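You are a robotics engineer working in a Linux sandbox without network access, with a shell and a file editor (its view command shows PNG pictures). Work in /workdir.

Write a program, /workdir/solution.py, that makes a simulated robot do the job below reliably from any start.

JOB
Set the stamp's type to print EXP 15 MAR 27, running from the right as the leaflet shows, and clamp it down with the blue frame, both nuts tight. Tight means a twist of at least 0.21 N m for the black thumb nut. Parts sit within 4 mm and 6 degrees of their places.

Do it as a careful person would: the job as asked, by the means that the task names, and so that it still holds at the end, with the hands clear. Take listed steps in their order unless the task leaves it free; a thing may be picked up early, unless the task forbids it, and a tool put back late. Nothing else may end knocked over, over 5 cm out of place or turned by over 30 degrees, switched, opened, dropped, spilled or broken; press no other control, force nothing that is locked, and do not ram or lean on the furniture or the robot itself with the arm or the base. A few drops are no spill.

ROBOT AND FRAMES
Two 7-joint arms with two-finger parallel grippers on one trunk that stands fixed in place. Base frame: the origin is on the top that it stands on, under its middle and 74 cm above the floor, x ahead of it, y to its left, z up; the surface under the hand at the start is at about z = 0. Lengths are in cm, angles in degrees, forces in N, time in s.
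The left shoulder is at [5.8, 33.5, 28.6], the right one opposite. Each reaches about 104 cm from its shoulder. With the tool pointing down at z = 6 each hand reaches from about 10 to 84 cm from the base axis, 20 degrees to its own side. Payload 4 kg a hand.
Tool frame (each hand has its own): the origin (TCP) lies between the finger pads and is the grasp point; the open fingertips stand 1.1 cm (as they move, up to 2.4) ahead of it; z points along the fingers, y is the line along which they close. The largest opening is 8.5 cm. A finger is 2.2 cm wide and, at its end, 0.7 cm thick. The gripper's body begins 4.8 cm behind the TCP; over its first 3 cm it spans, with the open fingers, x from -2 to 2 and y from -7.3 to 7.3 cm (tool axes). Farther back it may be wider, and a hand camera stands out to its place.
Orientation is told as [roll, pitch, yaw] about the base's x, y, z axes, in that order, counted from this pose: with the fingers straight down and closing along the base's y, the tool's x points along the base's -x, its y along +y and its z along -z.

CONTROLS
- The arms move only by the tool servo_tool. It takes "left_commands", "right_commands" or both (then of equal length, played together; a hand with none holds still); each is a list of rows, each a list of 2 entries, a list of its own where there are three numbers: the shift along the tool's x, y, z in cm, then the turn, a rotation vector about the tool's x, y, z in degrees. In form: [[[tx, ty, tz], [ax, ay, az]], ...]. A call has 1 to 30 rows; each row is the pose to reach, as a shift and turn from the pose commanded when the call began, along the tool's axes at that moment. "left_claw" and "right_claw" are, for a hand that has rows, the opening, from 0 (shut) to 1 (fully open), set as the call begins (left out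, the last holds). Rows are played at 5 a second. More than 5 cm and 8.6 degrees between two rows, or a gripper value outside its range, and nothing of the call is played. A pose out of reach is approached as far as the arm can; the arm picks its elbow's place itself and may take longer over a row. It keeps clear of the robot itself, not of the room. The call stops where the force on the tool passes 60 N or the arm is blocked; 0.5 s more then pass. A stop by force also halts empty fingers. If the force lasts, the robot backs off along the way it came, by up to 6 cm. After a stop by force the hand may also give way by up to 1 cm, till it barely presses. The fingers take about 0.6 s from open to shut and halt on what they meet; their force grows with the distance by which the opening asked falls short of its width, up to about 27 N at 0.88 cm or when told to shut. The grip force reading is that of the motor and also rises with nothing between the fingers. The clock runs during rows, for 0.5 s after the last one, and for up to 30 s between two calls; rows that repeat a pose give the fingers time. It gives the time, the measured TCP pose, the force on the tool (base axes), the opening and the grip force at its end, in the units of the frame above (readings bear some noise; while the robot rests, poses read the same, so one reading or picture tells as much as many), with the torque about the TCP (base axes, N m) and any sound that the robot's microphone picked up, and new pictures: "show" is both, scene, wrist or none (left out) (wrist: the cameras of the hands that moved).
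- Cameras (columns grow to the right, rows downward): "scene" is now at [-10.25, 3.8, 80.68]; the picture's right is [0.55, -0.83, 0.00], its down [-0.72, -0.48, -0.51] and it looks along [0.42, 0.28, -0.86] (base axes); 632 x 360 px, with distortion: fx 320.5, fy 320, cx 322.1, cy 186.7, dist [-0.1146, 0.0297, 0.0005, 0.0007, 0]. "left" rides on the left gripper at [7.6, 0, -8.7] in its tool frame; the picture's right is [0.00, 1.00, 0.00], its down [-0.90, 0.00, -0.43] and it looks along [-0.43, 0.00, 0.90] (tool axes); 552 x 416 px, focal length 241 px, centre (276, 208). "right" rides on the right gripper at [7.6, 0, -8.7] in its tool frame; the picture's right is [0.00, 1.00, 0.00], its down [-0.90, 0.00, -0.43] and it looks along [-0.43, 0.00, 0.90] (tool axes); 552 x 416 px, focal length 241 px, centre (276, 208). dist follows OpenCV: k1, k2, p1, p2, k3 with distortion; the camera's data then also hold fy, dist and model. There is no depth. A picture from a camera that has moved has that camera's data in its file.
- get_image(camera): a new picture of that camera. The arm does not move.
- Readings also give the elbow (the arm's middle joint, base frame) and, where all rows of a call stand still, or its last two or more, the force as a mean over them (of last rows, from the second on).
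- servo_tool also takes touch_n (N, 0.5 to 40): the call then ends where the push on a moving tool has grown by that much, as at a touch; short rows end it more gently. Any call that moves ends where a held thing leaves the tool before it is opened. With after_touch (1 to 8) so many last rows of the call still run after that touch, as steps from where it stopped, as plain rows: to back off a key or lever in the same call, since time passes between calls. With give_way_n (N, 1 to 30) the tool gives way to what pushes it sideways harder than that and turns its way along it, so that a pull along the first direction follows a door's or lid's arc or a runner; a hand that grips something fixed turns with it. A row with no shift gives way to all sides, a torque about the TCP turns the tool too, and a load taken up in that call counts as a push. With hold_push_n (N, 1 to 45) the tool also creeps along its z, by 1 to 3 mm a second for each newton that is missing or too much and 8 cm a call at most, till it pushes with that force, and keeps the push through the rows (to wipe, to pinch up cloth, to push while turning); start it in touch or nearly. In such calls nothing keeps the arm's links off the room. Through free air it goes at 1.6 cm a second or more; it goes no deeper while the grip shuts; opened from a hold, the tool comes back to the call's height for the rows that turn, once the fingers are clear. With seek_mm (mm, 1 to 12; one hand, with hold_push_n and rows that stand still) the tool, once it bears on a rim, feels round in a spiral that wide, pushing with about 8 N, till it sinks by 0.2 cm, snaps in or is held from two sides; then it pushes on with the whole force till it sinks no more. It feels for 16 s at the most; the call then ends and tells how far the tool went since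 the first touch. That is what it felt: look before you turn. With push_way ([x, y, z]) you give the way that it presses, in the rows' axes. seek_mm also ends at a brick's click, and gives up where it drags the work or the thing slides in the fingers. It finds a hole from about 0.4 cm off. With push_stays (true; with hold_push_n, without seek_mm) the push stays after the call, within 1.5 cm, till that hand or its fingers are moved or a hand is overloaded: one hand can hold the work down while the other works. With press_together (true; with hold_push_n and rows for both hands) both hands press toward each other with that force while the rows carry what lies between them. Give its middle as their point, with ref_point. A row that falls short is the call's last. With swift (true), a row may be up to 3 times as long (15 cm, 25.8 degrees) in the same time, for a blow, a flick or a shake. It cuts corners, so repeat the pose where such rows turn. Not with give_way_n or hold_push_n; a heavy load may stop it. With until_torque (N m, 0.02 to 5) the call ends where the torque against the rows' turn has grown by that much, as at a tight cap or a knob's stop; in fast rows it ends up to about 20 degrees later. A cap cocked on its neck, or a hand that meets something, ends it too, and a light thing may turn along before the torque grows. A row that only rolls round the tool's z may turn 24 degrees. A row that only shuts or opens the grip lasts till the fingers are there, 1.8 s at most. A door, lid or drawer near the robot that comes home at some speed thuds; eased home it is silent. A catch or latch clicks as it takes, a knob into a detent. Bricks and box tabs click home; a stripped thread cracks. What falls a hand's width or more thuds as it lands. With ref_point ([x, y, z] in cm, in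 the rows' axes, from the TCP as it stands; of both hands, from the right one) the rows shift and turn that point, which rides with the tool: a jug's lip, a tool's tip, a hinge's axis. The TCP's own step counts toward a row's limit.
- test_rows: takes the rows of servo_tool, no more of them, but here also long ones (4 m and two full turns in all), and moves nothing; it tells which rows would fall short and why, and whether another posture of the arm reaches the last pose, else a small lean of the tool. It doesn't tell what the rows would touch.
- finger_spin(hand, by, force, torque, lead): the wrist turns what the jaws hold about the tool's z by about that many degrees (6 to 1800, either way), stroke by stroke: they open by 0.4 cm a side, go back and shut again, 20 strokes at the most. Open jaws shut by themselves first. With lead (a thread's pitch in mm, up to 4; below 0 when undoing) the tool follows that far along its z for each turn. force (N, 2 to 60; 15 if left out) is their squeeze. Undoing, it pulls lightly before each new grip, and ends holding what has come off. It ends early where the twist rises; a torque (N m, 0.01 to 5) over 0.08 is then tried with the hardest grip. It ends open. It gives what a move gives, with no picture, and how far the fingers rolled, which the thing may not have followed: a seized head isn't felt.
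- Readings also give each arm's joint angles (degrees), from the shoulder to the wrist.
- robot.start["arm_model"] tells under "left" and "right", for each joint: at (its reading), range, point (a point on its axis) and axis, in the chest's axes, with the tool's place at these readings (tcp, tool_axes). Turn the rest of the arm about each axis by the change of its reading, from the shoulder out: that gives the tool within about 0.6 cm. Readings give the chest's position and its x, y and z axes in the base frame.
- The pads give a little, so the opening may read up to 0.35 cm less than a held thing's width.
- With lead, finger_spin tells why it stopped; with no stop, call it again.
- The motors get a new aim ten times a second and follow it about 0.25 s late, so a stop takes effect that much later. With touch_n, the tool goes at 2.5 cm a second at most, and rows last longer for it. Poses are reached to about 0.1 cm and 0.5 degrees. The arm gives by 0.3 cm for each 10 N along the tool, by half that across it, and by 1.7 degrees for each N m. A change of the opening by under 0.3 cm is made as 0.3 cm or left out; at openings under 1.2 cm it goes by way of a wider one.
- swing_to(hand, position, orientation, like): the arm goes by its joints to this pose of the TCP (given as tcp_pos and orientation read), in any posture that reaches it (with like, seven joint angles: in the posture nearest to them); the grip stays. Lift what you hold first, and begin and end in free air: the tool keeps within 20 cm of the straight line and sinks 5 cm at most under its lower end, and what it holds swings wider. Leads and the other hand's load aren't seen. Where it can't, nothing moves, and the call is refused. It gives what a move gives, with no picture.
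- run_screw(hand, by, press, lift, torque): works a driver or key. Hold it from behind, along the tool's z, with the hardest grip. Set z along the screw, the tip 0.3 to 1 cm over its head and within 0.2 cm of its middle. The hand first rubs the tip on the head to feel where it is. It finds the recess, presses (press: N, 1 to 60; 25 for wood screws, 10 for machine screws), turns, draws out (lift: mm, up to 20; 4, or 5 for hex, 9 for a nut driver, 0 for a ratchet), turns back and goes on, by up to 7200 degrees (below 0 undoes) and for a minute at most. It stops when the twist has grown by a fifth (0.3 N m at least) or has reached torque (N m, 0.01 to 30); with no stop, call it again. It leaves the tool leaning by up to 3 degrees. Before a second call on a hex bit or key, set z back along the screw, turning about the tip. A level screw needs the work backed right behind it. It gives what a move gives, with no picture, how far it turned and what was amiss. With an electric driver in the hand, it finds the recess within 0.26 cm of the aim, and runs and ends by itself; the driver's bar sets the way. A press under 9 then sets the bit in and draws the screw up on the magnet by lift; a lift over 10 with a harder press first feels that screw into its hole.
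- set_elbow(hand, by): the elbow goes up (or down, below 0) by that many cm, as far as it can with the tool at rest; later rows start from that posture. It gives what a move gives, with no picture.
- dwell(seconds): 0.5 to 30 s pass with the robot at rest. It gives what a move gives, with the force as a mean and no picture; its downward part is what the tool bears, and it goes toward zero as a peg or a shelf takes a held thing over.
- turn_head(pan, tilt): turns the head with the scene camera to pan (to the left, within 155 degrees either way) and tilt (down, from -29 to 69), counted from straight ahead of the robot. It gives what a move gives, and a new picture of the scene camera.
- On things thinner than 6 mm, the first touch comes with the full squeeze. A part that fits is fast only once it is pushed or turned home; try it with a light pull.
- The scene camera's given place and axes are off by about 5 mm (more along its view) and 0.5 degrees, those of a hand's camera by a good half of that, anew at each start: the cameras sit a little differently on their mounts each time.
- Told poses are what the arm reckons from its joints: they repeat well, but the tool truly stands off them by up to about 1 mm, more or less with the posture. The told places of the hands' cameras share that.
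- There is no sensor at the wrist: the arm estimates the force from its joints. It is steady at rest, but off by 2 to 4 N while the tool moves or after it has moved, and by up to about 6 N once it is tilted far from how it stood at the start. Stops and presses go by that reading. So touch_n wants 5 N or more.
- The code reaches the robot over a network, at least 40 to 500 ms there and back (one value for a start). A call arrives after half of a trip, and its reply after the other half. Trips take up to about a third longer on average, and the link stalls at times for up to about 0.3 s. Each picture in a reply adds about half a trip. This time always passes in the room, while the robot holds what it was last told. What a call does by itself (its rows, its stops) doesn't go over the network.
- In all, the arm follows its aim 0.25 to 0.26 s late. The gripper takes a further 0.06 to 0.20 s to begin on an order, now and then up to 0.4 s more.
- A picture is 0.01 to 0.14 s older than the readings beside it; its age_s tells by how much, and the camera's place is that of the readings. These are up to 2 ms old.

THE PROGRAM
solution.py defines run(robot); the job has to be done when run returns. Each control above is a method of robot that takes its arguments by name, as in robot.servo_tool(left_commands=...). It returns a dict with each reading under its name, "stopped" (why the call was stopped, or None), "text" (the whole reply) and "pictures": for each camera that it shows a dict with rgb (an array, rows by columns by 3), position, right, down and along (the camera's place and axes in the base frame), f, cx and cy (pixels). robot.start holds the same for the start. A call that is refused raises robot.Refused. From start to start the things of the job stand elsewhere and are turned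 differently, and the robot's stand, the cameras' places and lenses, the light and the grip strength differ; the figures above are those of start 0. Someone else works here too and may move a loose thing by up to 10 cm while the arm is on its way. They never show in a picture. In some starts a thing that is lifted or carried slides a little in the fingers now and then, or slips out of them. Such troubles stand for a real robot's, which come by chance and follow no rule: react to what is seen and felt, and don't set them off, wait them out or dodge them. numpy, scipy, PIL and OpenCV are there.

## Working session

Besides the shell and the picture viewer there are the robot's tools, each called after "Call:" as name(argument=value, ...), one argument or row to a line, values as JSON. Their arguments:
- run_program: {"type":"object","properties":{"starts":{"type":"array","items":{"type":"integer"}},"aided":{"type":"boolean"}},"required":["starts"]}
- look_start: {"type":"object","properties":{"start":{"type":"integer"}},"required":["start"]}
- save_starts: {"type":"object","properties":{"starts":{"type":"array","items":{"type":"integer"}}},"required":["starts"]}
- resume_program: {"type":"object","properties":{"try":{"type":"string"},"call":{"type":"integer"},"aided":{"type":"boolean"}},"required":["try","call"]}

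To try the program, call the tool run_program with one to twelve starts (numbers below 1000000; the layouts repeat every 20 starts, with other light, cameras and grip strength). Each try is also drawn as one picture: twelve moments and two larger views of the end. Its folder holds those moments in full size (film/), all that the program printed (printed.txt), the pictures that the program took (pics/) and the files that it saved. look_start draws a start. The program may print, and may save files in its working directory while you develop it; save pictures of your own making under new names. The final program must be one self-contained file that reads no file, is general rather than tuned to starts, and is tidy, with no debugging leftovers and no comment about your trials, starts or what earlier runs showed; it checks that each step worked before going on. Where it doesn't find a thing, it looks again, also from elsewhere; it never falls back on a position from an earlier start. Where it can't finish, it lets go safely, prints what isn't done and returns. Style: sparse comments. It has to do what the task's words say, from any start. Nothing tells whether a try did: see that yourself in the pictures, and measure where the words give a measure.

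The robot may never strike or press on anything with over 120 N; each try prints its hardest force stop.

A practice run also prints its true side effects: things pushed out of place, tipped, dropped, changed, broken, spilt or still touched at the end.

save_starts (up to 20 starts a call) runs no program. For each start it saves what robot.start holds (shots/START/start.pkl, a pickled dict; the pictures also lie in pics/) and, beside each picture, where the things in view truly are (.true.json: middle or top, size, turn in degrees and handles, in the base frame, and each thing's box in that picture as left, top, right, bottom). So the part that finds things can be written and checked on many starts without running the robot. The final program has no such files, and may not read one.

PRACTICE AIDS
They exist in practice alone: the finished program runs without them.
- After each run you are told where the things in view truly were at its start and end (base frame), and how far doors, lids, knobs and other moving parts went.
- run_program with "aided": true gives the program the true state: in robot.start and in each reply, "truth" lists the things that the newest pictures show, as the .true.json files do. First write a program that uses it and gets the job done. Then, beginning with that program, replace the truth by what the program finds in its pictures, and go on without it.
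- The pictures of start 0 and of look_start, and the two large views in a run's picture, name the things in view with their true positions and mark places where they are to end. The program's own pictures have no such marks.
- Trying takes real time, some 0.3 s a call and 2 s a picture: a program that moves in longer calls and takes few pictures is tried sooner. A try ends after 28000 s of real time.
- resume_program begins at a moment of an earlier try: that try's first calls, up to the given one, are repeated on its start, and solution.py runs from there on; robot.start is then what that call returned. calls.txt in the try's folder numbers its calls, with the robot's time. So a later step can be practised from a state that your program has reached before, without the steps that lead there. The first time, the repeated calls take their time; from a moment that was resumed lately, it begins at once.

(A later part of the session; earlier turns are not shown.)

```bash
cd /workdir/dev; cat d_bench.py
```

```text
# ---------------------------------------------------------------- knowing the table

def obstacle(solid):
    return Part(Shape([solid]), np.eye(4))


class Bench:
    """What is known of the things on the table, and the looks that keep it up to date."""

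    def __init__(self, robot):
        self.robot = robot
        self.hands = [Hand(robot, 'left'), Hand(robot, 'right')]
        self.hand = None
        self.body = [obstacle(disc(7, 0, 80))] + [obstacle(disc(6, 0, 34) + hand.shoulder * [1, 1, 0]) for hand in self.hands]
        self.limits, self.trays, self.homes = [], {}, {}
        self.tray_support = {'brass': 0.15, 'blue': 0.15}
        self.holder, self.fitted, self.loose = None, [], []
        self.clue = None

    def things(self, but=None):
        known = [*self.trays.values(), self.holder, *self.fitted, *self.loose]
        return [thing for thing in known if thing is not None and thing is not but]

    def obstacles(self, but=None):
        return self.things(but) + self.body + self.limits

    def in_bounds(self, point):
        return 4 < point[0] < 60 and all(limit.distance(point[None] * [1, 1, 0])[0] > 0 for limit in self.limits + self.body)

    def hand_view(self, hand, reply):
        picture = reply['pictures'][hand.name]
        if hand.mount is None or (hand.mount_support < 0.78 and hand.opening > 8.4):
            mount, support = calibrated_mount(picture, inv(hand.pose) @ told_camera(picture))
            if support >= hand.mount_support:
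                hand.mount, hand.mount_support = mount, support
        return View(picture, hand.pose @ hand.mount, hand.pose, hand.opening)

    def look(self):
        return self.hand_view(self.hand, self.hand.look())

    def overview(self, pan=0, down=66):
        for hand in self.hands:
            hand.park()
        picture = self.robot.turn_head(pan=pan, tilt=down)['pictures']['scene']
        return View(picture, told_camera(picture))

    def travel(self, hand, goal, opening):
        """Takes the empty hand over everything to the goal."""
        for other in self.hands:
            if other is not hand:
                other.park()
        self.hand = hand
        way = [over(hand.aim, TRAVEL), goal]
        if hand.parked or not hand.can_follow(way):
            if not hand.parked:
                hand.move(raised(hand.aim, max(0.1, 20 - hand.aim[2, 3])))
            way = [goal]
            if not (hand.swing(raised(goal, max(0, 20 - goal[2, 3]))) and hand.can_follow(way)):
                return False
        return hand.move(*way, opening=opening)

    def view_of(self, point, distance=21.0, headings=range(0, 360, 30)):
        """A picture from a hand camera nearly above the point; None where neither hand gets there."""
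        options = []
        for hand, heading, pitch, roll in product(self.hands, headings, (0, 10, -10, 20, -20, 32), (0, 12, -12, 24, -24)):
            T = shift(*point) @ turn(z=heading) @ turn(y=pitch) @ turn(x=roll) @ DOWN @ shift(0.2 * distance - 7.6, 0, 8.7 - distance)
            cost = hand.strain(T) + (abs(pitch - 5) + abs(roll)) / 5 + 3 * (hand is not self.hand)
            if cost < np.inf and T[2, 3] > TRAVEL:
                options.append((cost, hand, T))
        tried = []
        for _, hand, T in sorted(options, key=lambda option: option[0]):
            if len(tried) < 5 and not like_any(hand, T, tried) and clearance(apply(T, hand_points(8.5)), self.obstacles()) > 0.9:
                if self.travel(hand, T, 8.5):
                    return self.look()
                tried.append((hand, T))
        return None

    def views_round(self, point, distance, headings):
        """Pictures of the point from up to three sides."""
        first = self.view_of(point, distance, headings)
        if first is None:
            return []
        views, hand, middle = [first], self.hand, self.hand.aim
        for side in (1, -1):
            for ahead, aside in ((4, 6), (0, 6), (-3, 5), (4, 3), (-4, 2)):
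                T = middle @ shift(ahead, side * aside)
                T = raised(T, max(0, TRAVEL - T[2, 3]))
                free = hand.strain(T) < np.inf and clearance(apply(T, hand_points(8.5)), self.obstacles()) > 0.9
                if free and hand.can_follow([T]) and hand.move(T):
                    views.append(self.look())
                    break
        return views

    def chart(self, view):
        """Takes the trays, and the leaflet as a thing to keep off, from an overview."""
        blobs = [blob for blob in view.blobs(('brown', 'blue', 'brass'), 1.0, 150)
                 if 10 < blob.centre[0] < 42 and abs(blob.centre[1]) < 60 and blob.width > 9 and blob.length < 34]
        if len(blobs) < 2:
            return False
        blobs = sorted(blobs, key=lambda blob: -blob.area)[:2]
        type_tray, clamp_tray = sorted(blobs, key=lambda blob: blob.length / blob.width)
        lane = np.stack(np.broadcast_arrays(np.arange(-10, 10.0), np.array([[2.5], [-2.5]]), 2.3), axis=2)
        left, right = view.sample(view.layers['blue'], apply(clamp_tray.pose, lane)).sum(axis=1)
        self.trays = {'brass': Part(TYPE_TRAY, type_tray.pose), 'blue': Part(CLAMP_TRAY, clamp_tray.pose @ turn(z=180 * (right > left)))}
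        low, high = sorted(blob.centre[1] for blob in blobs)
        front = max(blob.outline[:, 0].max() for blob in blobs)
        prints = [blob.outline for blob in view.blobs(('red', 'blue'), 1.0, 0.5)
                  if front < blob.centre[0] < 75 and low - 15 < blob.centre[1] < high + 10]
        (x, y0, _), (_, y1, _) = (np.vstack(prints).min(axis=0), np.vstack(prints).max(axis=0)) if prints else ((46, low, 0), (0, high, 0))
        self.limits = [obstacle(np.r_[box(x - 4.5, 80, y0 - 6, y1 + 6, -1, 0), box(x + 12, 80, y0 - 6, y1 + 6, 27, 28)]),
                       obstacle(box(61, 99, -99, 99, -1, 99)),
                       obstacle(box(-99, 99, high + 29, 99, -1, 99)), obstacle(box(-99, 99, -99, low - 29, -1, 99))]
        return True

    def survey(self):
        for hand in self.hands:
            self.hand_view(hand, self.robot.start)
        for pan, down in ((0, 66), (0, 58), (25, 62), (-25, 62)):
            view = self.overview(pan, down)
            if self.chart(view):
                return self.find_holder(view)
        raise Failed("the two trays aren't to be seen")

    def measure_tray(self, view, material):
        tray = self.trays[material]
        shown = view.shows(apply(tray.pose, tray.shape.edges.mean(axis=1))).mean()
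        if view.overlooks(tray.centre, 4):
            fits = [fit_edges([view], tray.at(tray.pose @ turn(z=yaw)), (2, 2, 0.01, 0.01, 0.01, 5), reaches)
                    for yaw in ((0, 90) if tray.shape is TYPE_TRAY else (0,)) for reaches in ((22, 14, 8, 5, 3, 2), (5, 3, 2))]
            tray, support = max(fits, key=lambda fit: fit[1])
            note('tray', material, tray.centre, bearing(tray.pose[:, 0]), support, shown)
            if support * shown > min(0.45, self.tray_support[material]):
                self.trays[material], self.tray_support[material] = tray, support * shown

    def framed(self):
        return any(part.shape is FRAME for part in self.fitted)

    def holder_shape(self):
        return CLAMPED if self.framed() else HOLDER

    def shift_holder(self, holder):
        for part in self.fitted:
            part.pose = holder.pose @ inv(self.holder.pose) @ part.pose
        self.holder = Part(HOLDER, holder.pose)

    def measure_holder(self, view, held=()):
        """Takes the holder's exact pose from the view; tells whether it was near where it stood."""
        level = Part(self.holder_shape(), raised(self.holder.pose, -self.holder.pose[2, 3]))
        near, far = (fit_edges([view], level, (0.3, 0.3, 0.08, 0.01, 0.01, 1.5), reaches, [*self.fitted, *held])
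                     for reaches in ((2.5, 2, 1.5), (6, 4, 3, 2, 1.5)))
        holder, support = far if far[1] > near[1] + 0.02 else near
        note('holder', holder.pose[:3, 3], bearing(holder.pose[:, 0]), support)
        if support > 0.45:
            self.shift_holder(holder)
        return support > 0.45

    def find_holder(self, overview):
        strips = [blob for blob in overview.blobs(('red',), 1.2, 0.8) if self.in_bounds(blob.centre) and blob.length < 15]
        strips.sort(key=lambda blob: -blob.length)
        first, second = (tray.centre for tray in self.trays.values())
        places = [blob.centre for blob in strips[:2]] + [first + (second - first) * share for share in (0.5, 0.7, 0.3)]
        for place in places * 2:
            view = self.view_of(place, 23.0)
            for strip in view.blobs(('red',), 1.2, 1.5) if view else ():
                if not self.in_bounds(strip.centre):
                    continue
                fits = []
                for yaw, along, across in product((0, 180), np.array([0, -1, 1]) * (12 - strip.length) / 2, (2.4, 2.9)):
                    holder = Part(self.holder_shape(), strip.pose @ turn(z=yaw) @ shift(along, across))
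                    inside = [part.at(holder.pose @ inv(self.holder.pose) @ part.pose) for part in self.fitted]
                    fits.append(fit_edges([view], holder, (1, 1, 0.08, 0.01, 0.01, 4), (8, 5, 3, 2, 1.5), inside))
                holder, support = max(fits, key=lambda fit: fit[1])
                note('found holder', holder.pose[:3, 3], bearing(holder.pose[:, 0]), sorted(round(fit[1], 2) for fit in fits))
                if support > 0.55:
                    return self.shift_holder(holder)
        raise Failed("the type holder isn't to be found")

    def confirm(self, view, part, spread=LEVEL):
        """The part as the view shows it near its pose; None if it isn't there."""
        others = self.things(but=part)
        spread = np.multiply(spread, [1] * 5 + [0.001 if part.shape is NUT else 1])
        patches = [Patch(view, part.shape.material, part.centre, part.shape.radius + 1.2, others)]
        fits = [settle([view], patches, start, spread, others) for start in (part, fit_outline(patches, part, spread))]
        seen, merit = max(fits, key=lambda fit: fit[1])
        note('confirm', part.name, seen.name, seen.centre, seen.centre - part.centre, angle(seen.pose, part.pose), merit)
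        return seen if merit > 0.7 and np.linalg.norm(seen.centre - part.centre) < 1.2 else None

    def admit(self, part):
        if part.shape in (FRAME, NUT):
            part.name = 'frame' if part.shape is FRAME else 'nut'
        if part.shape is FRAME and tilt(part.pose) > 90:
            part.pose = part.pose @ shift(z=0.5) @ turn(x=180)
        if part.shape is NUT and 1 < tilt(part.pose) < 179:
            part.pose = part.pose @ turn(z=bearing(part.pose[2, :2]))
        self.loose = [known for known in self.loose if known.name != part.name or part.name in (None, 'nut')] + [part]
        if part.name and tilt(part.pose) < 5:
            self.homes.setdefault(part.name, part.pose)

    def perch(self, view, point):
        """The point, or where its line of sight first nears something higher that a part could lie on."""
        ray = point + np.outer(np.arange(4.0, -0.01, -0.1), (view.eye - point) / (view.eye[2] - point[2]))
        hits = np.flatnonzero(np.min([thing.distance(ray) for thing in self.things()], axis=0) < 0)
        return ray[max(0, hits[0] - 8)] if len(hits) else point

    def take_stock(self, view, material):
        """Checks the known parts of this material that the view shows, and adds the others."""
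        shapes = SHAPES[material]
        for part in [part for part in self.loose if part.shape in shapes and view.overlooks(part.centre, 2)]:
            seen = self.confirm(view, part)
            self.loose.remove(part)
            if seen and seen.name == part.name:
                self.loose.append(seen)
        tried, doubtful = [], []
        least, most = (15, 150) if material == 'blue' else (1.2, 40)
        layers = ('hole', 'black') if material == 'black' else (material,)
        for _ in range(16):
            known = [thing for thing in self.things() if thing.shape in shapes]
            blobs = [blob for layer in layers for blob in view.blobs((layer,), 1.8, least, known)
                     if blob.area < most and blob.width > 0.8 and self.in_bounds(blob.centre) and view.overlooks(blob.centre, 1.2)
                     and all(np.linalg.norm(blob.centre - point) > 0.6 for point in tried)]
            if not blobs:
                break
            blob = min(blobs, key=lambda blob: np.linalg.norm(blob.centre - view.eye))
            tried.append(blob.centre)
            blob.centre = self.perch(view, blob.centre)
            part, merit = recognise([view], shapes, blob.centre, self.things())
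            note('blob', blob.centre, blob.area, part and (part.name, part.centre, bearing(part.pose[:, 0]), tilt(part.pose)), merit)
            if merit > 0.96 and tilt(part.pose) < 1 and (part.name or material != 'brass'):
                self.admit(part)
            elif merit > 0.5:
                doubtful.append((merit, blob))
        return [blob for _, blob in sorted(doubtful, key=lambda item: -item[0])]

    def inspect(self, blob, material):
        """Takes a part's pose, however it lies, from several close views."""
        if any(thing.shape.material == material and thing.distance(blob.centre[None])[0] < 0.1 for thing in self.things()):
            return
        across = bearing(blob.pose[:, 1]) + np.array([0, 25, -25, 180, 155, 205])
        views = self.views_round(blob.centre, *((23.0, across) if material == 'blue' else (18.0, range(0, 360, 30))))
        part, merit = recognise(views, SHAPES[material], blob.centre, self.things())
        note('inspect', len(views), part and (part.name, part.centre, bearing(part.pose[:, 0]), tilt(part.pose)), merit)
        if merit > 0.62:
            self.admit(part)

    def places_to_look(self, material):
        """Points to look at for a missing part, the likeliest first, with the headings to look with."""
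        anyhow = range(0, 360, 30)
        if self.clue is not None:
            clue, self.clue = self.clue, None
            yield np.r_[clue[:2], 2], anyhow
        tray = self.trays['brass' if material == 'brass' else 'blue']
        across = bearing(tray.pose[:, 1]) + np.array([0, 180, 20, -20, 160, 200])
        for offset in (0, 5, -5):
            yield apply(tray.pose, [offset, 0, 2]), anyhow if material == 'brass' else across
        known = [thing for thing in self.things() if thing.shape.material == material]
        blobs = [blob for blob in self.overview().blobs((material,), 1.5, 1.0, known) if self.in_bounds(blob.centre)]
        for blob in sorted(blobs, key=lambda blob: abs(np.log(blob.area / (60 if material == 'blue' else 6))))[:5]:
            yield blob.centre, anyhow
        low, high = sorted(tray.centre[1] for tray in self.trays.values())
        for x, y in product((28, 17, 37), np.arange(low - 8, high + 16, 16)):
            yield np.array([x, y, 2.0]), anyhow

    def search(self, place, headings, material):
        view = self.view_of(place, 22.0, headings)
        if view is None:
            return []
        for tray in self.trays:
            self.measure_tray(view, tray)
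        if material == 'black' and not self.framed():
            self.take_stock(view, 'blue')
        return self.take_stock(view, material)

    def known(self, material, name):
        """The loose part of that name, or else one that might be it."""
        parts = [part for part in self.loose if part.shape.material == material and part.name in (name, None)]
        return min(parts, key=lambda part: (part.name is None, tilt(part.pose) > 5, part.centre[0]), default=None)

    def find(self, material, name):
        places = self.places_to_look(material)
        while self.clue is not None or not self.known(material, name):
            place = next(places, None)
            if place is None:
                raise Failed("it isn't to be found")
            for blob in self.search(*place, material)[:3]:
                if material == 'brass' or not self.known(material, name):
                    self.inspect(blob, material)
        return self.known(material, name)


def like_any(hand, T, tried):
    return any(hand is other and angle(T, pose) < 10 and gap(T, pose) < 4 for other, pose in tried)
```

```bash
cd /workdir/dev; cat e_job.py
```

```text
# ---------------------------------------------------------------- the job

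LINE = [('EXP', WORD), ('blank', BLANK), ('1', DIGIT), ('5', DIGIT), ('MAR', WORD), ('2', DIGIT), ('7', DIGIT)]
TWISTS = (0.35, 0.29, 0.25, 0.23)  # N m; from what a strong grip reaches down to just over the 0.21 that is tight


class Job(Bench):
    def __init__(self, robot):
        super().__init__(robot)
        self.held = self.grip = None  # the held part keeps the pose that it was taken from
        self.staged, self.falls = [], []

    def reach_for(self, part, ways):
        """Hovers over the part with the first plan that the arm can follow."""
        tried = []
        for plan in ways:
            hand, take, put = plan.hand, part.pose @ plan.grip.pose, plan.goal @ plan.grip.pose
            if like_any(hand, take, tried):
                continue
            note('plan', part.name, hand.name, 'lean', tilt(take @ DOWN), tilt(put @ DOWN), 'width', plan.grip.width, plan.opening, 'cost', plan.grip.cost)
            route = [take, lifted(part, plan.grip), lifted(part.at(plan.goal), plan.grip), put]
            if self.travel(hand, over(take, max(TRAVEL, take[2, 3] + 3)), plan.opening) and hand.can_follow(route):
                return plan
            tried.append((hand, take))
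            if len(tried) > 6:
                break
        return None

    def take(self, part, plan):
        hand, seen = plan.hand, self.confirm(self.look(), part)
        self.loose.remove(part)
        self.clue = part.centre
        if seen is None:
            raise Mishap
        if seen.name != part.name or gap(seen.pose, part.pose) > 0.6 or angle(seen.pose, part.pose) > 12:
            self.admit(seen)
            self.clue = None
            raise Mishap
        take = seen.pose @ plan.grip.pose
        near, last = over(take, take[2, 3] + 2.6), over(take, take[2, 3] + 0.5)
        if not (hand.move(near, speed=8) and hand.trim(near)) or hand.feel(last, force=8, speed=2.5):
            raise Mishap
        hand.trim(last)
        if hand.feel(take, force=8, speed=1.5) and gap(hand.pose, take) > 0.3:
            raise Mishap
        at = hand.pose
        hand.grip(0)
        note('gripped', hand.opening, plan.grip.width, (inv(take) @ at)[:3, 3])
        if not -0.55 < hand.opening - plan.grip.width < 0.65:
            hand.grip(plan.opening)
            raise Mishap
        along, _, deep = (inv(take) @ at)[:3, 3]
        self.held, self.grip = seen, plan.grip._replace(pose=plan.grip.pose @ shift(along, 0, deep), width=hand.opening)
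        self.carry(lifted(seen, self.grip), speed=8)

    def check_hold(self):
        if self.hand.opening < self.grip.width - 0.5 or 'left the tool' in (self.hand.stopped or ''):
            note('SLIP', self.held.name, self.in_hand().centre)
            self.clue, self.held = self.in_hand().centre, None
            self.falls.append(self.clue)
            raise Mishap

    def in_hand(self):
        return self.held.at(self.hand.pose @ inv(self.grip.pose))

    def carry(self, *poses, speed=15.0):
        arrived = self.hand.move(*poses, speed=speed)
        self.check_hold()
        if not arrived:
            raise Mishap

    def lower(self, goal, start):
        """Lowers the held part from that height over the goal till it bears; tells how high it then still is."""
        hand, end = self.hand, goal @ self.grip.pose
        self.carry(raised(end, start), speed=8)
        hand.trim(raised(end, start))
        self.check_hold()
        if start < 2 or not hand.feel(raised(end, 1.6), force=8, speed=2.0):
            hand.feel(raised(end, 0.03), force=7, speed=1.0)
        self.check_hold()
        note('lowered', self.held.name, (inv(goal) @ self.in_hand().pose)[:3, 3], hand.force)
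        return hand.pose[2, 3] - end[2, 3]

    def let_go(self):
        """Opens the fingers and lifts them off; gives the part as it was left."""
        part, self.held = self.in_hand(), None
        self.hand.grip(self.grip.width + 1.6)
        self.hand.move(over(self.hand.aim, max(TRAVEL + 0.5, self.hand.aim[2, 3] + 3)), speed=8)
        self.clue = part.centre
        return part

    def set_down(self, goal):
        start = self.in_hand()
        self.carry(lifted(start, self.grip), lifted(start.at(goal), self.grip))
        self.lower(goal, 2.5)
        part = self.let_go()
        seen = self.confirm(self.look(), part.at(goal))
        if seen is None:
            return False
        self.admit(seen)
        self.clue = None
        return True

    def withdraw(self):
        """Puts a held part back where it came from, and lifts the hand clear."""
        try:
            if self.held:
                self.set_down(self.held.pose)
        except Mishap:
            if self.held:
                self.hand.feel(raised(self.hand.aim, -self.in_hand().centre[2]), force=8, speed=2.0)
                self.let_go()
        if self.hand and not self.hand.parked and self.hand.aim[2, 3] < TRAVEL:
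            self.hand.move(over(self.hand.aim, TRAVEL + 0.5), speed=8)

    def free_spots(self, part):
        """Roomy spots on the bare table, each with a cost."""
        low, high = sorted(tray.centre[1] for tray in self.trays.values())
        grid = np.array([(x, y, 0.5) for x in range(14, 40, 2) for y in np.arange(low, high, 2)])
        room = np.min([thing.distance(grid) for thing in self.obstacles(but=part)], axis=0)
        costs = 2 * np.maximum(0, 7 - room) + 0.05 * np.linalg.norm(grid - part.centre, axis=1) + 0.15 * np.abs(grid[:, 1])
        spots = []
        for k in np.argsort(costs):
            if room[k] > 3 and len(spots) < 10 and all(np.linalg.norm(grid[k] - spot) > 5 for spot, _ in spots):
                spots.append((grid[k] * [1, 1, 0], costs[k]))
        return spots

    def staging_goals(self, part, attitude, spots, things):
        """Poses in that attitude on the spots; if it isn't upright, only those from which it can be turned further."""
        shape = part.shape
        goals = [(shape.standing(turn(z=yaw) @ attitude, spot), cost) for spot, cost in spots for yaw in range(0, 360, 30)]
        goals = [goal for goal in goals if clearance(apply(raised(goal[0], 0.5), shape.edges.reshape(-1, 3)), things) > 0.45]
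        if tilt(attitude) < 1:
            return goals
        further = shape.rests[:1] if tilt(attitude) < 150 else shape.rests[1:-1]
        onward = [grip for rest in further for grip in turning_grips(part.at(shape.standing(attitude, (0, 0, 0))), rest, [], 0.1)
                  if tilt(rest @ grip.pose @ DOWN) < 55]
        goals = [goal for goal in goals if not any(gap(goal[0], pose) < 8 and angle(goal[0], pose) < 40 for pose in self.staged)]

        def handy(T, width):
            return (min(effort(hand, T) for hand in self.hands) < 2.5
                    and all(finger_room(shift(x, y) @ T, width, things, 0.1) > 1 for x, y in product((0.7, -0.7), repeat=2)))

        return [(goal, cost) for goal, cost in goals if any(handy(goal @ grip.pose, grip.width) for grip in onward[:12])]

    def restaging_plans(self, part):
        """Ways to bring the part to a free spot: upright if that can be done in one go, else a step nearer to it."""
        shape, things, spots = part.shape, self.obstacles(but=part), self.free_spots(part)
        lying = [rest @ turn(z=yaw) for rest in shape.rests[1:] for yaw in ((0, 180) if tilt(rest) < 150 else (0,))]
        lying.sort(key=lambda attitude: (tilt(attitude) > 150, -attitude[2, :3] @ part.pose[2, :3]))
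        for margin in (0.1, -0.15, -0.35):
            for attitude in shape.rests[:1] + (lying if tilt(part.pose) > 30 else []):
                if grips := turning_grips(part, attitude, things, margin):
                    yield from plans(self.hands, self.hand, part, grips, self.staging_goals(part, attitude, spots, things), things, margin)

    def deliver(self, shape, name, goals, finish):
        """Finds the part and takes it till `finish` succeeds with it, setting it up anew where it lies badly."""
        for _ in range(15):
            part = self.find(shape.material, name)
            try:
                plan = None
                if part.name == name and tilt(part.pose) < (30 if shape is FRAME else 8):
                    ways = plans(self.hands, self.hand, part, top_grips(shape), [(goal, 0) for goal in goals()], self.obstacles(but=part))
                    plan = self.reach_for(part, ways)
                if plan:
                    self.take(part, plan)
                    if finish(plan.goal):
                        self.clue = None
                        return
                    self.withdraw()
                    if self.last_piece_upset(self.check_holder()):
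                        return
                elif plan := self.reach_for(part, self.restaging_plans(part)):
                    self.take(part, plan)
                    self.staged.append(plan.goal)
                    self.set_down(plan.goal)
                else:
                    self.loose.remove(part)
                    self.clue = part.centre
            except Mishap:
                note('mishap')
                self.withdraw()
                if self.clue is not None and self.holder.distance(self.clue[None])[0] < 8:
                    self.check_holder()
        raise Failed('it went wrong too often')

    def last_piece_upset(self, view):
        """Strikes the piece that was set last from the line if it no longer stands there."""
        if not 0 < len(self.fitted) < len(LINE) or self.stands_set(view, self.fitted[-1]):
            return False
        self.clue = self.fitted.pop().centre
        return True

    def check_holder(self):
        """Looks at the holder from above, and finds it anew if it has been moved."""
        view = self.view_of(self.holder.centre, 21.0)
        if view is None or not self.measure_holder(view):
            self.find_holder(self.overview())
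            view = self.look()
        return view

    def bring_over(self, goal, aside=(0, 0)):
        """Carries the held part over its goal, or beside it, and measures the holder; gives the goal as it then is."""
        local = inv(self.holder.pose) @ goal
        self.carry(lifted(self.held.at(shift(*aside[:2]) @ goal), self.grip))
        view = self.look()
        self.check_hold()
        if not self.measure_holder(view, [self.in_hand()]):
            self.withdraw()
            self.check_holder()
            raise Mishap
        return self.holder.pose @ local, view

    def off_by(self, goal, x, y):
        return shift(*(self.holder.pose[:3, :3] @ [x, y, 0])) @ goal

    def seat(self, goal, play, start, within):
        """Lowers the held part into a close fit, each time where that is likeliest after what has blocked it."""
        spots = np.array(list(product(np.arange(-0.45, 0.46, 0.03), repeat=2)))
        odds = (1 + np.square(spots / 0.17).sum(axis=1)) ** -3

        def fits(offset):
            return np.exp(-np.linalg.norm((spots - offset) / play, axis=1) ** 3)

        for _ in range(12):
            height = self.lower(self.off_by(goal, *max(spots, key=lambda spot: fits(spot) @ odds)), start)
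            if height < within:
                return True
            odds *= 1 - 0.85 * fits(((self.in_hand().pose - goal)[:3, 3] @ self.holder.pose[:3, :3])[:2])
            start = min(start, height + 0.7)
            self.carry(raised(self.hand.aim, 0.7), speed=8)
        return False

    def stands_set(self, view, part):
        """Whether the view shows this piece upright in its place in the slot."""
        seen = self.confirm(view, part)
        return seen is not None and seen.name == part.name and gap(seen.pose, part.pose) < 0.5 and angle(seen.pose, part.pose) < 8

    def set_type(self, name, shape):
        width = shape.size[0]
        edge = SLOT_END - sum(part.shape.size[0] for part in self.fitted)
        place = shift(edge - width / 2, 0, SLOT_FLOOR)
        play = min(0.35, (edge - width + SLOT_END) / 2)

        def insert(goal):
            if not self.seat(self.bring_over(goal)[0], (0.2, 0.12), 3.3, 0.7):
                return False
            short = (inv(self.holder.pose @ place) @ self.in_hand().pose)[0, 3]
            self.hand.feel(self.off_by(raised(self.hand.aim, 0.05), 0.05 - short, 0), force=6, speed=0.6)
            self.let_go()
            view = self.look()
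            self.measure_holder(view, [Part(shape, self.holder.pose @ place)])
            part = Part(shape, self.holder.pose @ place, name)
            if done := self.stands_set(view, part):
                self.fitted.append(part)
            return done

        if shape is BLANK and (blank := self.find('brass', name)).name == name:
            if sum(part.pose[:3, 0] @ blank.pose[:3, 0] for part in self.loose if part.shape in GLYPHS) < 0:
                blank.pose = blank.pose @ turn(z=180)
        self.deliver(shape, name, lambda: [self.holder.pose @ shift(x=-play) @ place], insert)

    def set_line(self):
        for _ in range(2 * len(LINE)):
            note('STEP type', LINE[len(self.fitted)][0])
            self.set_type(*LINE[len(self.fitted)])
            if len(self.fitted) == len(LINE):
                return
        raise Failed("the pieces don't stay set")

    def lay_frame(self):
        def lay(goal):
            across = self.holder.pose[:3, 1]
            goal, view = self.bring_over(goal, np.copysign(6, across @ (self.hand.pose - goal)[:3, 3]) * across)
            frame, support = fit_edges([view], self.in_hand(), (0.3, 0.1, 0.4, 2, 3, 0.5), (8, 5, 3, 2, 1.5))
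            note('frame in hand', (inv(self.in_hand().pose) @ frame.pose)[:3, 3], rotvec(inv(self.in_hand().pose) @ frame.pose), support)
            if support > 0.5:
                self.grip = self.grip._replace(pose=inv(frame.pose) @ self.hand.pose)
            self.carry(lifted(self.held.at(goal), self.grip))
            if not self.seat(goal, (0.12, 0.1), 2.1, 0.45):
                return False
            self.let_go()
            self.fitted.append(Part(FRAME, self.holder.pose @ shift(z=FRAME_SEAT), 'frame'))
            if not self.frame_seated(self.check_holder()):
                self.fitted.pop()
                return False
            return True

        self.deliver(FRAME, 'frame', lambda: [self.holder.pose @ shift(z=FRAME_SEAT + 0.6) @ turn(z=yaw) for yaw in (0, 180)], lay)

    def frame_seated(self, view):
        """Whether the frame shows on its seat rather than with an end held up."""
        frame = self.fitted[len(LINE)]
        patches = [Patch(view, 'blue', frame.centre, FRAME.radius + 2, self.things(but=frame))]
        ends = list(product((0, 1.1, 2.2), repeat=2))
        agree = [overlap(patches, frame.at(frame.pose @ shift(z=(a + b) / 2) @ turn(y=bearing([2 * STUD, a - b])))) for a, b in ends]
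        note('frame seat', np.array(agree))
        return agree[0] > max(0.65, max(agree) - 0.02)

    def on_frame(self, view, part, others):
        """A patch of what hides the blue frame round the part."""
        patch = Patch(view, 'bare', part.centre, part.shape.radius + 1.0, others)
        patch.weight *= cv2.erode(patch.cover(self.fitted[len(LINE)]), round_kernel(int(12 / (part.shape.radius + 0.4))))
        return [patch]

    def nut_height(self, view, x):
        """How high the nut on this stud stands; None if there is none."""
        others = [thing for thing in self.things() if thing.shape is not NUT]
        nuts = [Part(NUT, self.holder.pose @ shift(x, 0, z)) for z in (THREAD_START, NUT_SEAT, STUD_TOP - 0.2)]
        patches = self.on_frame(view, nuts[0], [])
        nuts += [fit_outline(patches, nut, (0.2, 0.2, 0.01, 0.01, 0.01, 0.01)) for nut in nuts[:2]]
        fits = [settle([view], patches, nut, (0.08, 0.08, 0.4, 0.01, 0.01, 0.01), others) for nut in nuts]
        nut, merit = max(fits, key=lambda fit: fit[1] - 0.2 * np.linalg.norm((fit[0].centre - nuts[0].centre)[:2]))
        note('nut height', (inv(self.holder.pose) @ nut.pose)[:3, 3], merit)
        return (inv(self.holder.pose) @ nut.pose)[2, 3] if merit > 0.65 else None

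    def stud_offset(self, view, x):
        """How far this stud shows from where the holder's pose puts it."""
        stud = Part(STUD_END, self.holder.pose @ shift(x))
        patches = self.on_frame(view, stud, [self.in_hand()])
        seen = fit_outline(patches, stud, (0.2, 0.2, 0.01, 0.01, 0.01, 0.01), rounds=8)
        note('stud', seen.centre, seen.centre - stud.centre, overlap(patches, seen))
        return (seen.centre - stud.centre) * (overlap(patches, seen) > 0.42 and gap(seen.pose, stud.pose) < 0.5)

    def start_nut(self, x):
        def put_on(goal):
            goal, view = self.bring_over(goal, -2.2 * (goal @ self.grip.pose)[:3, 0])
            goal = shift(*self.stud_offset(view, x)) @ goal
            self.carry(lifted(self.held.at(goal), self.grip), speed=8)
            if not self.seat(goal, (0.11, 0.11), 1.6, 0.6):
                return False
            nut = self.let_go()
            view = self.look()
            self.measure_holder(view, [nut])
            height = self.nut_height(view, x)
            if height is None or height > THREAD_START + 0.5:
                return False
            self.fitted.append(Part(NUT, self.holder.pose @ shift(x, 0, THREAD_START), 'nut'))
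            return True

        self.deliver(NUT, 'nut', lambda: [self.holder.pose @ shift(x, 0, THREAD_START) @ turn(z=yaw) for yaw in range(0, 360, 30)], put_on)

    def straddle_nut(self, x):
        """Hovers over the nut on this stud, with the tool along it, and tells how high the nut stands."""
        for _ in range(2):
            options = []
            for hand, yaw in product(self.hands, range(0, 360, 30)):
                T = self.holder.pose @ shift(x, 0, TRAVEL + 0.5) @ turn(z=yaw) @ DOWN
                if clearance(apply(raised(T, -3.3), hand_points(4.2)), self.limits) > 0.5:
                    options.append((effort(hand, raised(T, -3.3)) + 3 * (hand is not self.hand), hand, T))
            for cost, hand, T in sorted(options, key=lambda option: option[0])[:8]:
                if cost < np.inf and self.travel(hand, T, 4.2) and hand.can_follow([raised(T, -3.4)]):
                    view = self.look()
                    if self.measure_holder(view):
                        return self.nut_height(view, x)
                    break
            self.check_holder()
        raise Failed('no hand gets over the nut')

    def spin(self, degrees, torque):
        """Turns the nut between the fingers on; tells whether the twist rose to that torque."""
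        hand = self.hand
        hand.read(self.robot.finger_spin(hand=hand.name, by=degrees, force=15, torque=torque, lead=1.0))
        hand.aim = hand.pose
        return 'twist' in (hand.stopped or '')

    def run_down(self, x, height):
        """Spins the straddled nut down its thread and twists it; tells whether the twist rose enough."""
        hand = self.hand
        for _ in range(4):
            at = shift(*apply(self.holder.pose, [x, 0, max(height, NUT_SEAT + 0.15) + 0.4 + tip_length(2.75)]))
            at = at @ turn(z=bearing(hand.pose[:3, 0])) @ DOWN
            if hand.feel(at, force=10, speed=2.5) and gap(hand.pose, at) > 0.5:
                return False
            hand.trim(at)
            if self.spin(1800, 0.2):
                self.spin(60, TWISTS[0])
                return any(self.spin(60, torque) for torque in TWISTS)
            if hand.stopped:
                return False
            height -= 0.22
        return False

    def tighten(self, x):
        twisted = False
        for _ in range(6):
            height = self.straddle_nut(x)
            if height is None:
                self.clue, twisted = self.fitted.pop().centre, False
                self.start_nut(x)
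            elif twisted and height < NUT_SEAT + 0.4:
                return
            else:
                twisted = self.run_down(x, min(height, THREAD_START))
                self.hand.move(raised(self.hand.aim, TRAVEL + 0.5 - self.hand.aim[2, 3]), speed=8)
        raise Failed("the nut doesn't come down tight")

    def restore_spares(self):
        """Stands spare type that a falling part has knocked about back in its place."""
        for name, home in list(self.homes.items()):
            shape = next((shape for shape in GLYPHS if name in GLYPHS[shape]), None)
            if shape and (name, shape) not in LINE and any(np.linalg.norm((fall - home[:3, 3])[:2]) < 12 for fall in self.falls):
                self.clue = home[:3, 3]
                part = self.find('brass', name)
                if part.name != name or gap(part.pose, home) > 3.5 or angle(part.pose, home) > 22:
                    self.deliver(shape, name, lambda: [home], self.set_down)

    def check_stamp(self):
        view = self.check_holder()
        if not self.frame_seated(view):
            raise Failed("the frame doesn't lie flat")
        for part in self.fitted[:len(LINE)]:
            seen, sure = read([view], part)
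            note('read', part.name, seen.name, sure)
            if seen.name not in (part.name, None) or angle(seen.pose, part.pose) > 90:
                raise Failed(f"the place of the type {part.name} reads wrong")

    def steps(self):
        yield 'finding the things', self.survey
        yield 'setting the type', self.set_line
        yield 'laying the frame on', self.lay_frame
        for side, x in (('right', STUD), ('left', -STUD)):
            yield f'putting the {side} nut on', partial(self.start_nut, x)
            yield f'tightening the {side} nut', partial(self.tighten, x)
        yield 'checking the stamp', self.check_stamp
        yield 'tidying the spare type', self.restore_spares


def run(robot):
    job = Job(robot)
    steps = list(job.steps())
    try:
        while steps:
            note('STEP', steps[0][0])
            steps[0][1]()
            steps.pop(0)
        print('Done: the type is set for EXP 15 MAR 27 and clamped, both nuts tight.')
    except (Failed, robot.Refused) as reason:
        print(f'Stopped at {steps[0][0]}: {reason}. Not done: ' + ', '.join(label for label, _ in steps) + '.')
        job.withdraw()
    for hand in job.hands:
        hand.park()
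```

```bash
cd /workdir/dev; cat f_faults.py; cat faults.txt; cat dbg.py; cat sm.py; cat sv.py; cat mkf.py; ls ../runs | tail -15
```

```text
import os as _os, re as _re
_F = {61:[('frame','drop',0.1,(0,0),(0,0,0)),('nut','drop',0.5,(0,0),(0,0,0)),('again','tighten')],
 62:[('frame','drop',0.6,(0,0),(0,0,0)),('nut','drop',1.0,(1.5,0),(0,0,0)),('again','tighten')],
 63:[('frame','drop',0.93,(0,0),(0,0,0)),('nut','drop',0.5,(0,0),(0,35,0))],
 66:[('EXP','drop',0.92,(0,0),(0,0,0)),('1','drop',1.0,(0,0),(0,0,0)),('MAR','fool',4,-5,15)],
 67:[('frame','fool',-4,4,-12),('nut','fool',5,3,10),('tighten','fool',-3,-6,8)],
 68:[('5','drop',1.0,(2.5,0),(0,0,0)),('7','drop',1.0,(0,1.2),(0,0,0)),('nut','drop',0.1,(0,0),(0,40,0))],
 69:[('blank','drop',1.0,(0,0.6),(0,10,0)),('2','drop',1.0,(0,3),(0,0,0)),('frame','drop',1.0,(0.5,0.4),(0,0,0))],
 70:[('MAR','drop',1.0,(-0.5,0.5),(0,0,20)),('nut','drop',0.8,(0,0),(25,0,0)),('nut','drop',1.0,(0,0),(0,0,0))]}
def _faults():
    if 'faults' not in _S:
        key = tuple(round(v) for v in _S['job'].robot.start['left_tcp_pos'][:2]) + tuple(round(v) for v in _S['job'].robot.start['right_tcp_pos'][:2])
        _say('cwd', _os.getcwd(), key)
        m = _re.search(r'start(\d+)', _os.getcwd())
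        _S['faults'] = list(_F.get(int(m[1]) if m else -1, _F.get('any', [])))
        print('faults', _S['faults'])
    return _S['faults']
def _pop(name, kinds):
    for f in _faults():
        if f[0] == name and f[1] in kinds:
            _faults().remove(f); note('FAULT', str(f)); return f
def _fool(self, f):
    c = self.holder.pose[:3, 3]
    self.shift_holder(Part(HOLDER, shift(f[2], f[3]) @ shift(*c) @ turn(z=f[4]) @ shift(*-c) @ self.holder.pose))
_bo = Job.bring_over
def _bring(self, goal, aside=(0, 0)):
    f = _pop(self.held.name, ('drop', 'fool'))
    if f and f[1] == 'drop':
        T = lifted(self.held.at(goal @ shift(*f[3])), self.grip)
        T = self.hand.between(self.hand.aim, T, [f[2]])[0]
        self.hand.move(raised(T @ turn(*f[4]), 0.02 * np.linalg.norm(f[4])))
        self.hand.grip(self.grip.width + 2); self.hand.grip(0)
        self.check_hold()
    elif f:
        local = inv(self.holder.pose) @ goal
        _fool(self, f); goal = self.holder.pose @ local
    return _bo(self, goal, aside)
Job.bring_over = _bring
_ti = Job.tighten
def _tighten(self, x):
    f = _pop('tighten', ('fool',))
    if f: _fool(self, f)
    _ti(self, x)
    if x < 0 and _pop('again', ('tighten',)): _ti(self, -x)
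Job.tighten = _tighten
{61:[('frame','drop',0.1,(0,0),(0,0,0)),('nut','drop',0.5,(0,0),(0,0,0)),('again','tighten')],
 62:[('frame','drop',0.6,(0,0),(0,0,0)),('nut','drop',1.0,(1.5,0),(0,0,0)),('again','tighten')],
 63:[('frame','drop',0.93,(0,0),(0,0,0)),('nut','drop',0.5,(0,0),(0,35,0))],
 66:[('EXP','drop',0.92,(0,0),(0,0,0)),('1','drop',1.0,(0,0),(0,0,0)),('MAR','fool',4,-5,15)],
 67:[('frame','fool',-4,4,-12),('nut','fool',5,3,10),('tighten','fool',-3,-6,8)],
 68:[('5','drop',1.0,(2.5,0),(0,0,0)),('7','drop',1.0,(0,1.2),(0,0,0)),('nut','drop',0.1,(0,0),(0,40,0))],
 69:[('blank','drop',1.0,(0,0.6),(0,10,0)),('2','drop',1.0,(0,3),(0,0,0)),('frame','drop',1.0,(0.5,0.4),(0,0,0))],
 70:[('MAR','drop',1.0,(-0.5,0.5),(0,0,20)),('nut','drop',0.8,(0,0),(25,0,0)),('nut','drop',1.0,(0,0),(0,0,0))]}


import pickle as _pickle, time as _time, traceback as _tb
_S = dict(truth={}, views=[], n=0, t0=_time.time())
def _fmt(a):
    if isinstance(a, (tuple, list)): return '(' + ' '.join(map(_fmt, a)) + ')'
    if isinstance(a, np.ndarray): return '[' + ' '.join('%.2f' % v for v in a.ravel()) + ']'
    if isinstance(a, (float, np.floating)): return '%.2f' % a
    return str(a)
def _say(*a):
    with open('log.txt', 'a') as f: print(*a, file=f)
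def note(*a):
    _say('  *', *map(_fmt, a))


class _Log:
    def __init__(self, robot):
        self._r = robot; self.upd(robot.start)
    def upd(self, o):
        K = _S['truth']
        for t in o.get('truth', []):
            k = t['name']
            if 'nut' in k:
                c = sorted([n for n in ('nut0', 'nut1') if n in K], key=lambda n: np.linalg.norm(np.subtract(K[n]['centre'], t['centre'])))
                d = [np.linalg.norm(np.subtract(K[n]['centre'], t['centre'])) for n in c]
                k = c[0] if c and d[0] < 1 else 'nut%d' % len(c) if len(c) < 2 else _S.get('nutmov', c[0]) if K[_S.get('nutmov', c[0])]['centre'][2] != 3.8 else [n for n in c if n != _S.get('nutmov')][0]
                if c and d[0] >= 1 and len(c) == 2: _S['nutmov'] = k
            if k not in K or K[k]['centre'] != t['centre'] or abs(K[k]['yaw'] - t['yaw']) > .5 or K[k]['tilt'] != t['tilt']:
                _say('  T', k, t['centre'], t['yaw'], t['tilt'])
            K[k] = t
    def __getattr__(self, name):
        f = getattr(self._r, name)
        if name in ('start', 'Refused'): return f
        def call(**kw):
            _S['n'] += 1; n = _S['n']
            try:
                o = f(**kw)
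            except self._r.Refused as e:
                _say('#%d %s REFUSED %s' % (n, name, e)); raise
            h = kw.get('hand') or ('left' if 'left_commands' in kw else 'right' if 'right_commands' in kw else None)
            if name == 'test_rows':
                if 'would fall short' in o['text']: _say('#%d test %s %s' % (n, h, o['text'][:300].replace('\n', ' ')))
            elif h:
                extra = ' '.join('%s=%s' % (k[-5:], np.round(v, 2)) for k, v in kw.items() if k.endswith('claw') or k in ('touch_n', 'by', 'torque'))
                _say('#%d %.0fs %s %s %s %s F%s o%.2f J%s E%s %s %s %s %s' % (n, o['clock'], name[:5], h[0], o[h + '_tcp_pos'], o[h + '_orientation'], o[h + '_contact_force'], o[h + '_opening'],
                      [round(q) for q in o[h + '_joint angles']], [round(q) for q in o[h + '_elbow']], extra, 'LOOK%d' % len(_S['views']) if kw.get('show') else '', (o['stopped'] or '')[:90],
                      [l for l in o['text'].split('\n') if not l.startswith(('left joints', 'right joints', 'left_', 'right_', 'clock', 'chest', 'head', 'stopped', 'pictures', 'saved'))] or ''))
            else:
                _say('#%d %s %s' % (n, name, kw))
            self.upd(o)
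            return o
        return call

_init = View.__init__
def _vinit(self, picture, camera, tool=None, opening=None):
    _init(self, picture, camera, tool, opening)
    if tool is not None or 'dist' in picture:
        p = {k: v for k, v in picture.items() if k != 'rgb'}
        job = _S.get('job')
        names = {id(v): k for k, v in globals().items() if isinstance(v, Shape)}
        p.update(png=cv2.imencode('.png', picture['rgb'])[1], C=camera, pose=tool, opening=opening, truth=dict(_S['truth']), call=_S['n'],
                 things=[(names[id(t.shape)], t.pose.copy(), t.name) for t in job.things()], held=job.held and (names[id(job.held.shape)], job.in_hand().pose, job.held.name))
        _S['views'].append(p)
View.__init__ = _vinit
_jinit = Job.__init__
def _ji(self, robot):
    _jinit(self, robot); _S['job'] = self
Job.__init__ = _ji
_run = run
def run(robot):
    try:
        _run(_Log(robot))
    except Exception:
        print(_tb.format_exc()[-1200:]); _say(_tb.format_exc())
    _say('cpu %.0f real %.0f' % (_time.process_time(), _time.time() - _S['t0']))
    _pickle.dump(_S['views'], open('views.pkl', 'wb'))
import sys,glob,re
for d in sorted(glob.glob('/workdir/runs/%s*'%sys.argv[1])):
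    L=open(d+'/log.txt').read().split('\n'); out=[]; step=''; low={}; hs=[]; cf=[]
    for l in L:
        if 'STEP' in l: step=l.split('STEP')[1].strip().replace('putting the ','').replace('tightening the ','T-').replace('laying the ','').replace(' on','').replace('type ','')
        elif 'lowered' in l: low[step]=low.get(step,0)+1
        elif '* holder' in l: hs.append(float(l.split()[-1]))
        if '* confirm' in l:
            m=float(l.split()[-1]); cf.append(m)
        if 'SLIP' in l: out.append('%s:SLIP%s'%(step,re.sub(r'\.\d+','',l[l.index('['):])))
        if 'mishap' in l: out.append(step+':mishap')
        if 'REFUSED' in l: out.append(step+':REFUSED')
        if re.search(r'#\d+ test',l): out.append(step+':short')
        if '* inspect' in l: out.append('%s:insp%s'%(step,l.split()[-1]))
        if '* plan' in l:
            a=l.split(); i=a.index('lean')
            if float(a[i+1])>1 or float(a[i+2])>1: out.append('%s:lean%.0f/%.0f'%(step,float(a[i+1]),float(a[i+2])))
        if 'found holder' in l and step!='finding the things': out.append(step+':refind')
        if re.search('blocked|passed|out of reach',l) and l.startswith('#') and ' test ' not in l: out.append(step+':'+l.split()[0]+'BLOCK')
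        if 'Traceback' in l: out.append('CRASH')
    o=[]
    for x in out:
        if o and o[-1][0]==x: o[-1][1]+=1
        else: o.append([x,1])
    print(d.split('/')[-1],L[-2][-9:],'hold %.2f'%min(hs or [0]),'conf %.2f'%min(cf or [0]),{k:v for k,v in low.items() if v>1},' '.join(x+('x%d'%n if n>1 else '') for x,n in o))
# sv.py run k1 k2 ... [-h half] : overlay views
import sys,pickle,glob
from lib import *
def views(run):
    d=glob.glob('/workdir/runs/%s*'%run)[0]; D=pickle.load(open(d+'/views.pkl','rb'))
    for p in D: p['rgb']=cv2.imdecode(p['png'],1)
    return D
def parts(p,held=True):
    L=[Part(globals()[s],T,n) for s,T,n in p['things']]
    if held and p['held']: L.append(Part(globals()[p['held'][0]],p['held'][1],p['held'][2]))
    return L
if __name__=='__main__':
    a=sys.argv[1:]; raw='raw' in a; a=[x for x in a if x!='raw']
    D=views(a[0]); ks=list(map(int,a[1:])); sc=2 if len(ks)<5 else 1
    ims=[cv2.resize(overlay(V(D[k]),[] if raw else parts(D[k]),sc),(552*sc,416*sc)) for k in ks]
    for k,im in zip(ks,ims): cv2.putText(im,str(k),(5,20),0,.7,(255,0,0),2)
    c=min(len(ims),2 if sc==2 else 3)
    while len(ims)%c: ims.append(ims[0]*0)
    cv2.imwrite('/tmp/v.png',np.vstack([np.hstack(ims[i:i+c]) for i in range(0,len(ims),c)])[...,::-1])
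import sys
src='''

import os as _os, re as _re
_F = %s
def _faults():
    if 'faults' not in _S:
        key = tuple(round(v) for v in _S['job'].robot.start['left_tcp_pos'][:2]) + tuple(round(v) for v in _S['job'].robot.start['right_tcp_pos'][:2])
        _say('cwd', _os.getcwd(), key)
        m = _re.search(r'start(\\d+)', _os.getcwd())
        _S['faults'] = list(_F.get(int(m[1]) if m else -1, _F.get('any', [])))
        print('faults', _S['faults'])
    return _S['faults']
def _pop(name, kinds):
    for f in _faults():
        if f[0] == name and f[1] in kinds:
            _faults().remove(f); note('FAULT', str(f)); return f
def _fool(self, f):
    c = self.holder.pose[:3, 3]
    self.shift_holder(Part(HOLDER, shift(f[2], f[3]) @ shift(*c) @ turn(z=f[4]) @ shift(*-c) @ self.holder.pose))
_bo = Job.bring_over
def _bring(self, goal, aside=(0, 0)):
    f = _pop(self.held.name, ('drop', 'fool'))
    if f and f[1] == 'drop':
        T = lifted(self.held.at(goal @ shift(*f[3])), self.grip)
        T = self.hand.between(self.hand.aim, T, [f[2]])[0]
        self.hand.move(raised(T @ turn(*f[4]), 0.02 * np.linalg.norm(f[4])))
        self.hand.grip(self.grip.width + 2); self.hand.grip(0)
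        self.check_hold()
    elif f:
        local = inv(self.holder.pose) @ goal
        _fool(self, f); goal = self.holder.pose @ local
    return _bo(self, goal, aside)
Job.bring_over = _bring
_ti = Job.tighten
def _tighten(self, x):
    f = _pop('tighten', ('fool',))
    if f: _fool(self, f)
    _ti(self, x)
    if x < 0 and _pop('again', ('tighten',)): _ti(self, -x)
Job.tighten = _tighten
'''%open('/workdir/dev/faults.txt').read().strip()
open('/workdir/dev/f_faults.py','w').write(src)
022_start41
022_start44
022_start45
022_start55
022_start56
022_start57
022_start59
023_start61
023_start62
023_start63
023_start66
023_start67
023_start68
023_start69
023_start70
```

```bash
cd /workdir/runs; for s in 61 62; do echo == $s; grep -n -E "STEP|FAULT|finge|nut height" 023_start$s/log.txt | tail -42 | cut -c1-230; done
```

```text
== 61
17:  * STEP finding the things
30:  * STEP setting the type
31:  * STEP type EXP
87:  * STEP type blank
145:  * STEP type 1
180:  * STEP type 5
212:  * STEP type MAR
243:  * STEP type 2
277:  * STEP type 7
329:  * STEP laying the frame on
348:  * FAULT ('frame', 'drop', 0.1, (0, 0), (0, 0, 0))
392:  * STEP putting the right nut on
411:  * FAULT ('nut', 'drop', 0.5, (0, 0), (0, 0, 0))
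458:  * nut height [10.01 0.07 3.76] 1.14
459:  * STEP tightening the right nut
463:  * nut height [10.02 0.08 3.78] 1.12
465:#263 463s finge l [24.95, -14.27, 6.15] [0.0, -0.1, -90.2] F[-0.7, 2.0, -0.1] o4.16 J[37, 58, -58, 91, 55, 63, 160] E[35, 12, 51] by=1800 orque=0.2   ['fingers rolled: 930.0', 'strokes: 6']
469:#265 523s finge l [24.91, -14.22, 6.0] [-0.4, 0.2, -90.4] F[0.9, 1.2, -0.3] o4.16 J[37, 59, -58, 90, 54, 63, 161] E[35, 12, 51] by=1800 orque=0.2   ['fingers rolled: 720.0', 'strokes: 5']
476:#267 577s finge l [24.88, -14.28, 5.74] [-0.1, -0.3, -21.1] F[0.5, 1.9, 0.5] o4.21 J[43, 52, -44, 91, 42, 54, 99] E[30, 11, 55] by=1800 orque=0.2  the twist at the wrist rose to the torque asked for ['fingers rolled: 509.0', '
478:#268 588s finge l [24.87, -14.29, 5.72] [-0.1, -0.2, -22.8] F[-0.3, 1.8, 1.3] o3.89 J[43, 52, -44, 91, 43, 54, 101] E[31, 11, 55] by=60 orque=0.35  the twist at the wrist rose to the torque asked for ['fingers rolled: 1.0', 's
480:#269 600s finge l [24.88, -14.28, 5.66] [0.0, -0.2, -23.9] F[0.3, 0.8, 1.0] o3.89 J[43, 52, -44, 91, 43, 54, 102] E[31, 11, 55] by=60 orque=0.35  the twist at the wrist rose to the torque asked for ['fingers rolled: 1.0', 'str
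487:  * nut height [10.01 -0.01 3.12] 1.06
488:  * STEP putting the left nut on
527:  * nut height [-10.11 -0.05 3.62] 1.13
528:  * STEP tightening the left nut
532:  * nut height [-10.12 -0.03 3.71] 1.10
534:#303 709s finge l [24.91, 5.73, 6.24] [0.4, 0.2, -101.2] F[-0.5, 1.3, 1.0] o4.16 J[12, 50, -68, 125, 64, 53, 161] E[38, 27, 56] by=1800 orque=0.2   ['fingers rolled: 940.0', 'strokes: 6']
537:#305 783s finge l [24.96, 5.74, 6.01] [0.2, -0.2, -100.9] F[0.5, 1.5, 0.1] o4.16 J[11, 51, -67, 126, 65, 52, 161] E[38, 28, 56] by=1800 orque=0.2   ['fingers rolled: 900.0', 'strokes: 6']
540:#307 823s finge l [24.97, 5.69, 5.94] [0.5, 0.4, -17.3] F[0.4, 1.6, 0.4] o4.08 J[20, 40, -50, 125, 51, 39, 91] E[31, 25, 61] by=1800 orque=0.2  the twist at the wrist rose to the torque asked for ['fingers rolled: 321.0', 'str
542:#308 835s finge l [24.99, 5.69, 5.92] [0.4, 0.4, -20.7] F[0.2, 0.8, 0.4] o3.89 J[20, 40, -50, 125, 52, 40, 94] E[32, 25, 61] by=60 orque=0.35  the twist at the wrist rose to the torque asked for ['fingers rolled: 2.0', 'stroke
545:#309 846s finge l [25.01, 5.7, 5.9] [0.4, 0.4, -21.4] F[0.1, 1.6, -0.4] o3.89 J[20, 41, -51, 125, 52, 40, 94] E[32, 25, 61] by=60 orque=0.35  the twist at the wrist rose to the torque asked for ['fingers rolled: 1.0', 'strokes
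551:  * nut height [-10.06 -0.00 3.23] 1.07
552:  * FAULT ('again', 'tighten')
556:  * nut height [9.99 -0.02 3.07] 1.05
559:#322 874s finge l [24.9, -14.35, 6.08] [-0.5, 0.0, 111.0] F[1.7, 2.2, 0.9] o4.08 J[58, 45, -17, 92, 17, 46, -13] E[22, 8, 59] by=1800 orque=0.2  the twist at the wrist rose to the torque asked for ['fingers rolled: 1.0', 'stro
560:#323 886s finge l [24.9, -14.36, 6.07] [-0.3, 0.0, 110.1] F[0.3, 1.4, 0.5] o3.89 J[58, 45, -17, 92, 17, 46, -12] E[22, 8, 59] by=60 orque=0.35  the twist at the wrist rose to the torque asked for ['fingers rolled: 1.0', 'strok
562:#324 897s finge l [24.9, -14.36, 6.05] [-0.3, 0.0, 108.9] F[0.0, 1.4, 0.5] o3.89 J[58, 45, -17, 91, 17, 46, -11] E[22, 8, 59] by=60 orque=0.35  the twist at the wrist rose to the torque asked for ['fingers rolled: 1.0', 'strok
568:  * nut height [10.00 -0.01 3.11] 1.08
569:  * STEP checking the stamp
581:  * STEP tidying the spare type
== 62
17:  * STEP finding the things
28:  * STEP setting the type
29:  * STEP type EXP
77:  * STEP type blank
115:  * STEP type 1
150:  * STEP type 5
185:  * STEP type MAR
220:  * STEP type 2
258:  * STEP type 7
293:  * STEP laying the frame on
312:  * FAULT ('frame', 'drop', 0.6, (0, 0), (0, 0, 0))
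```

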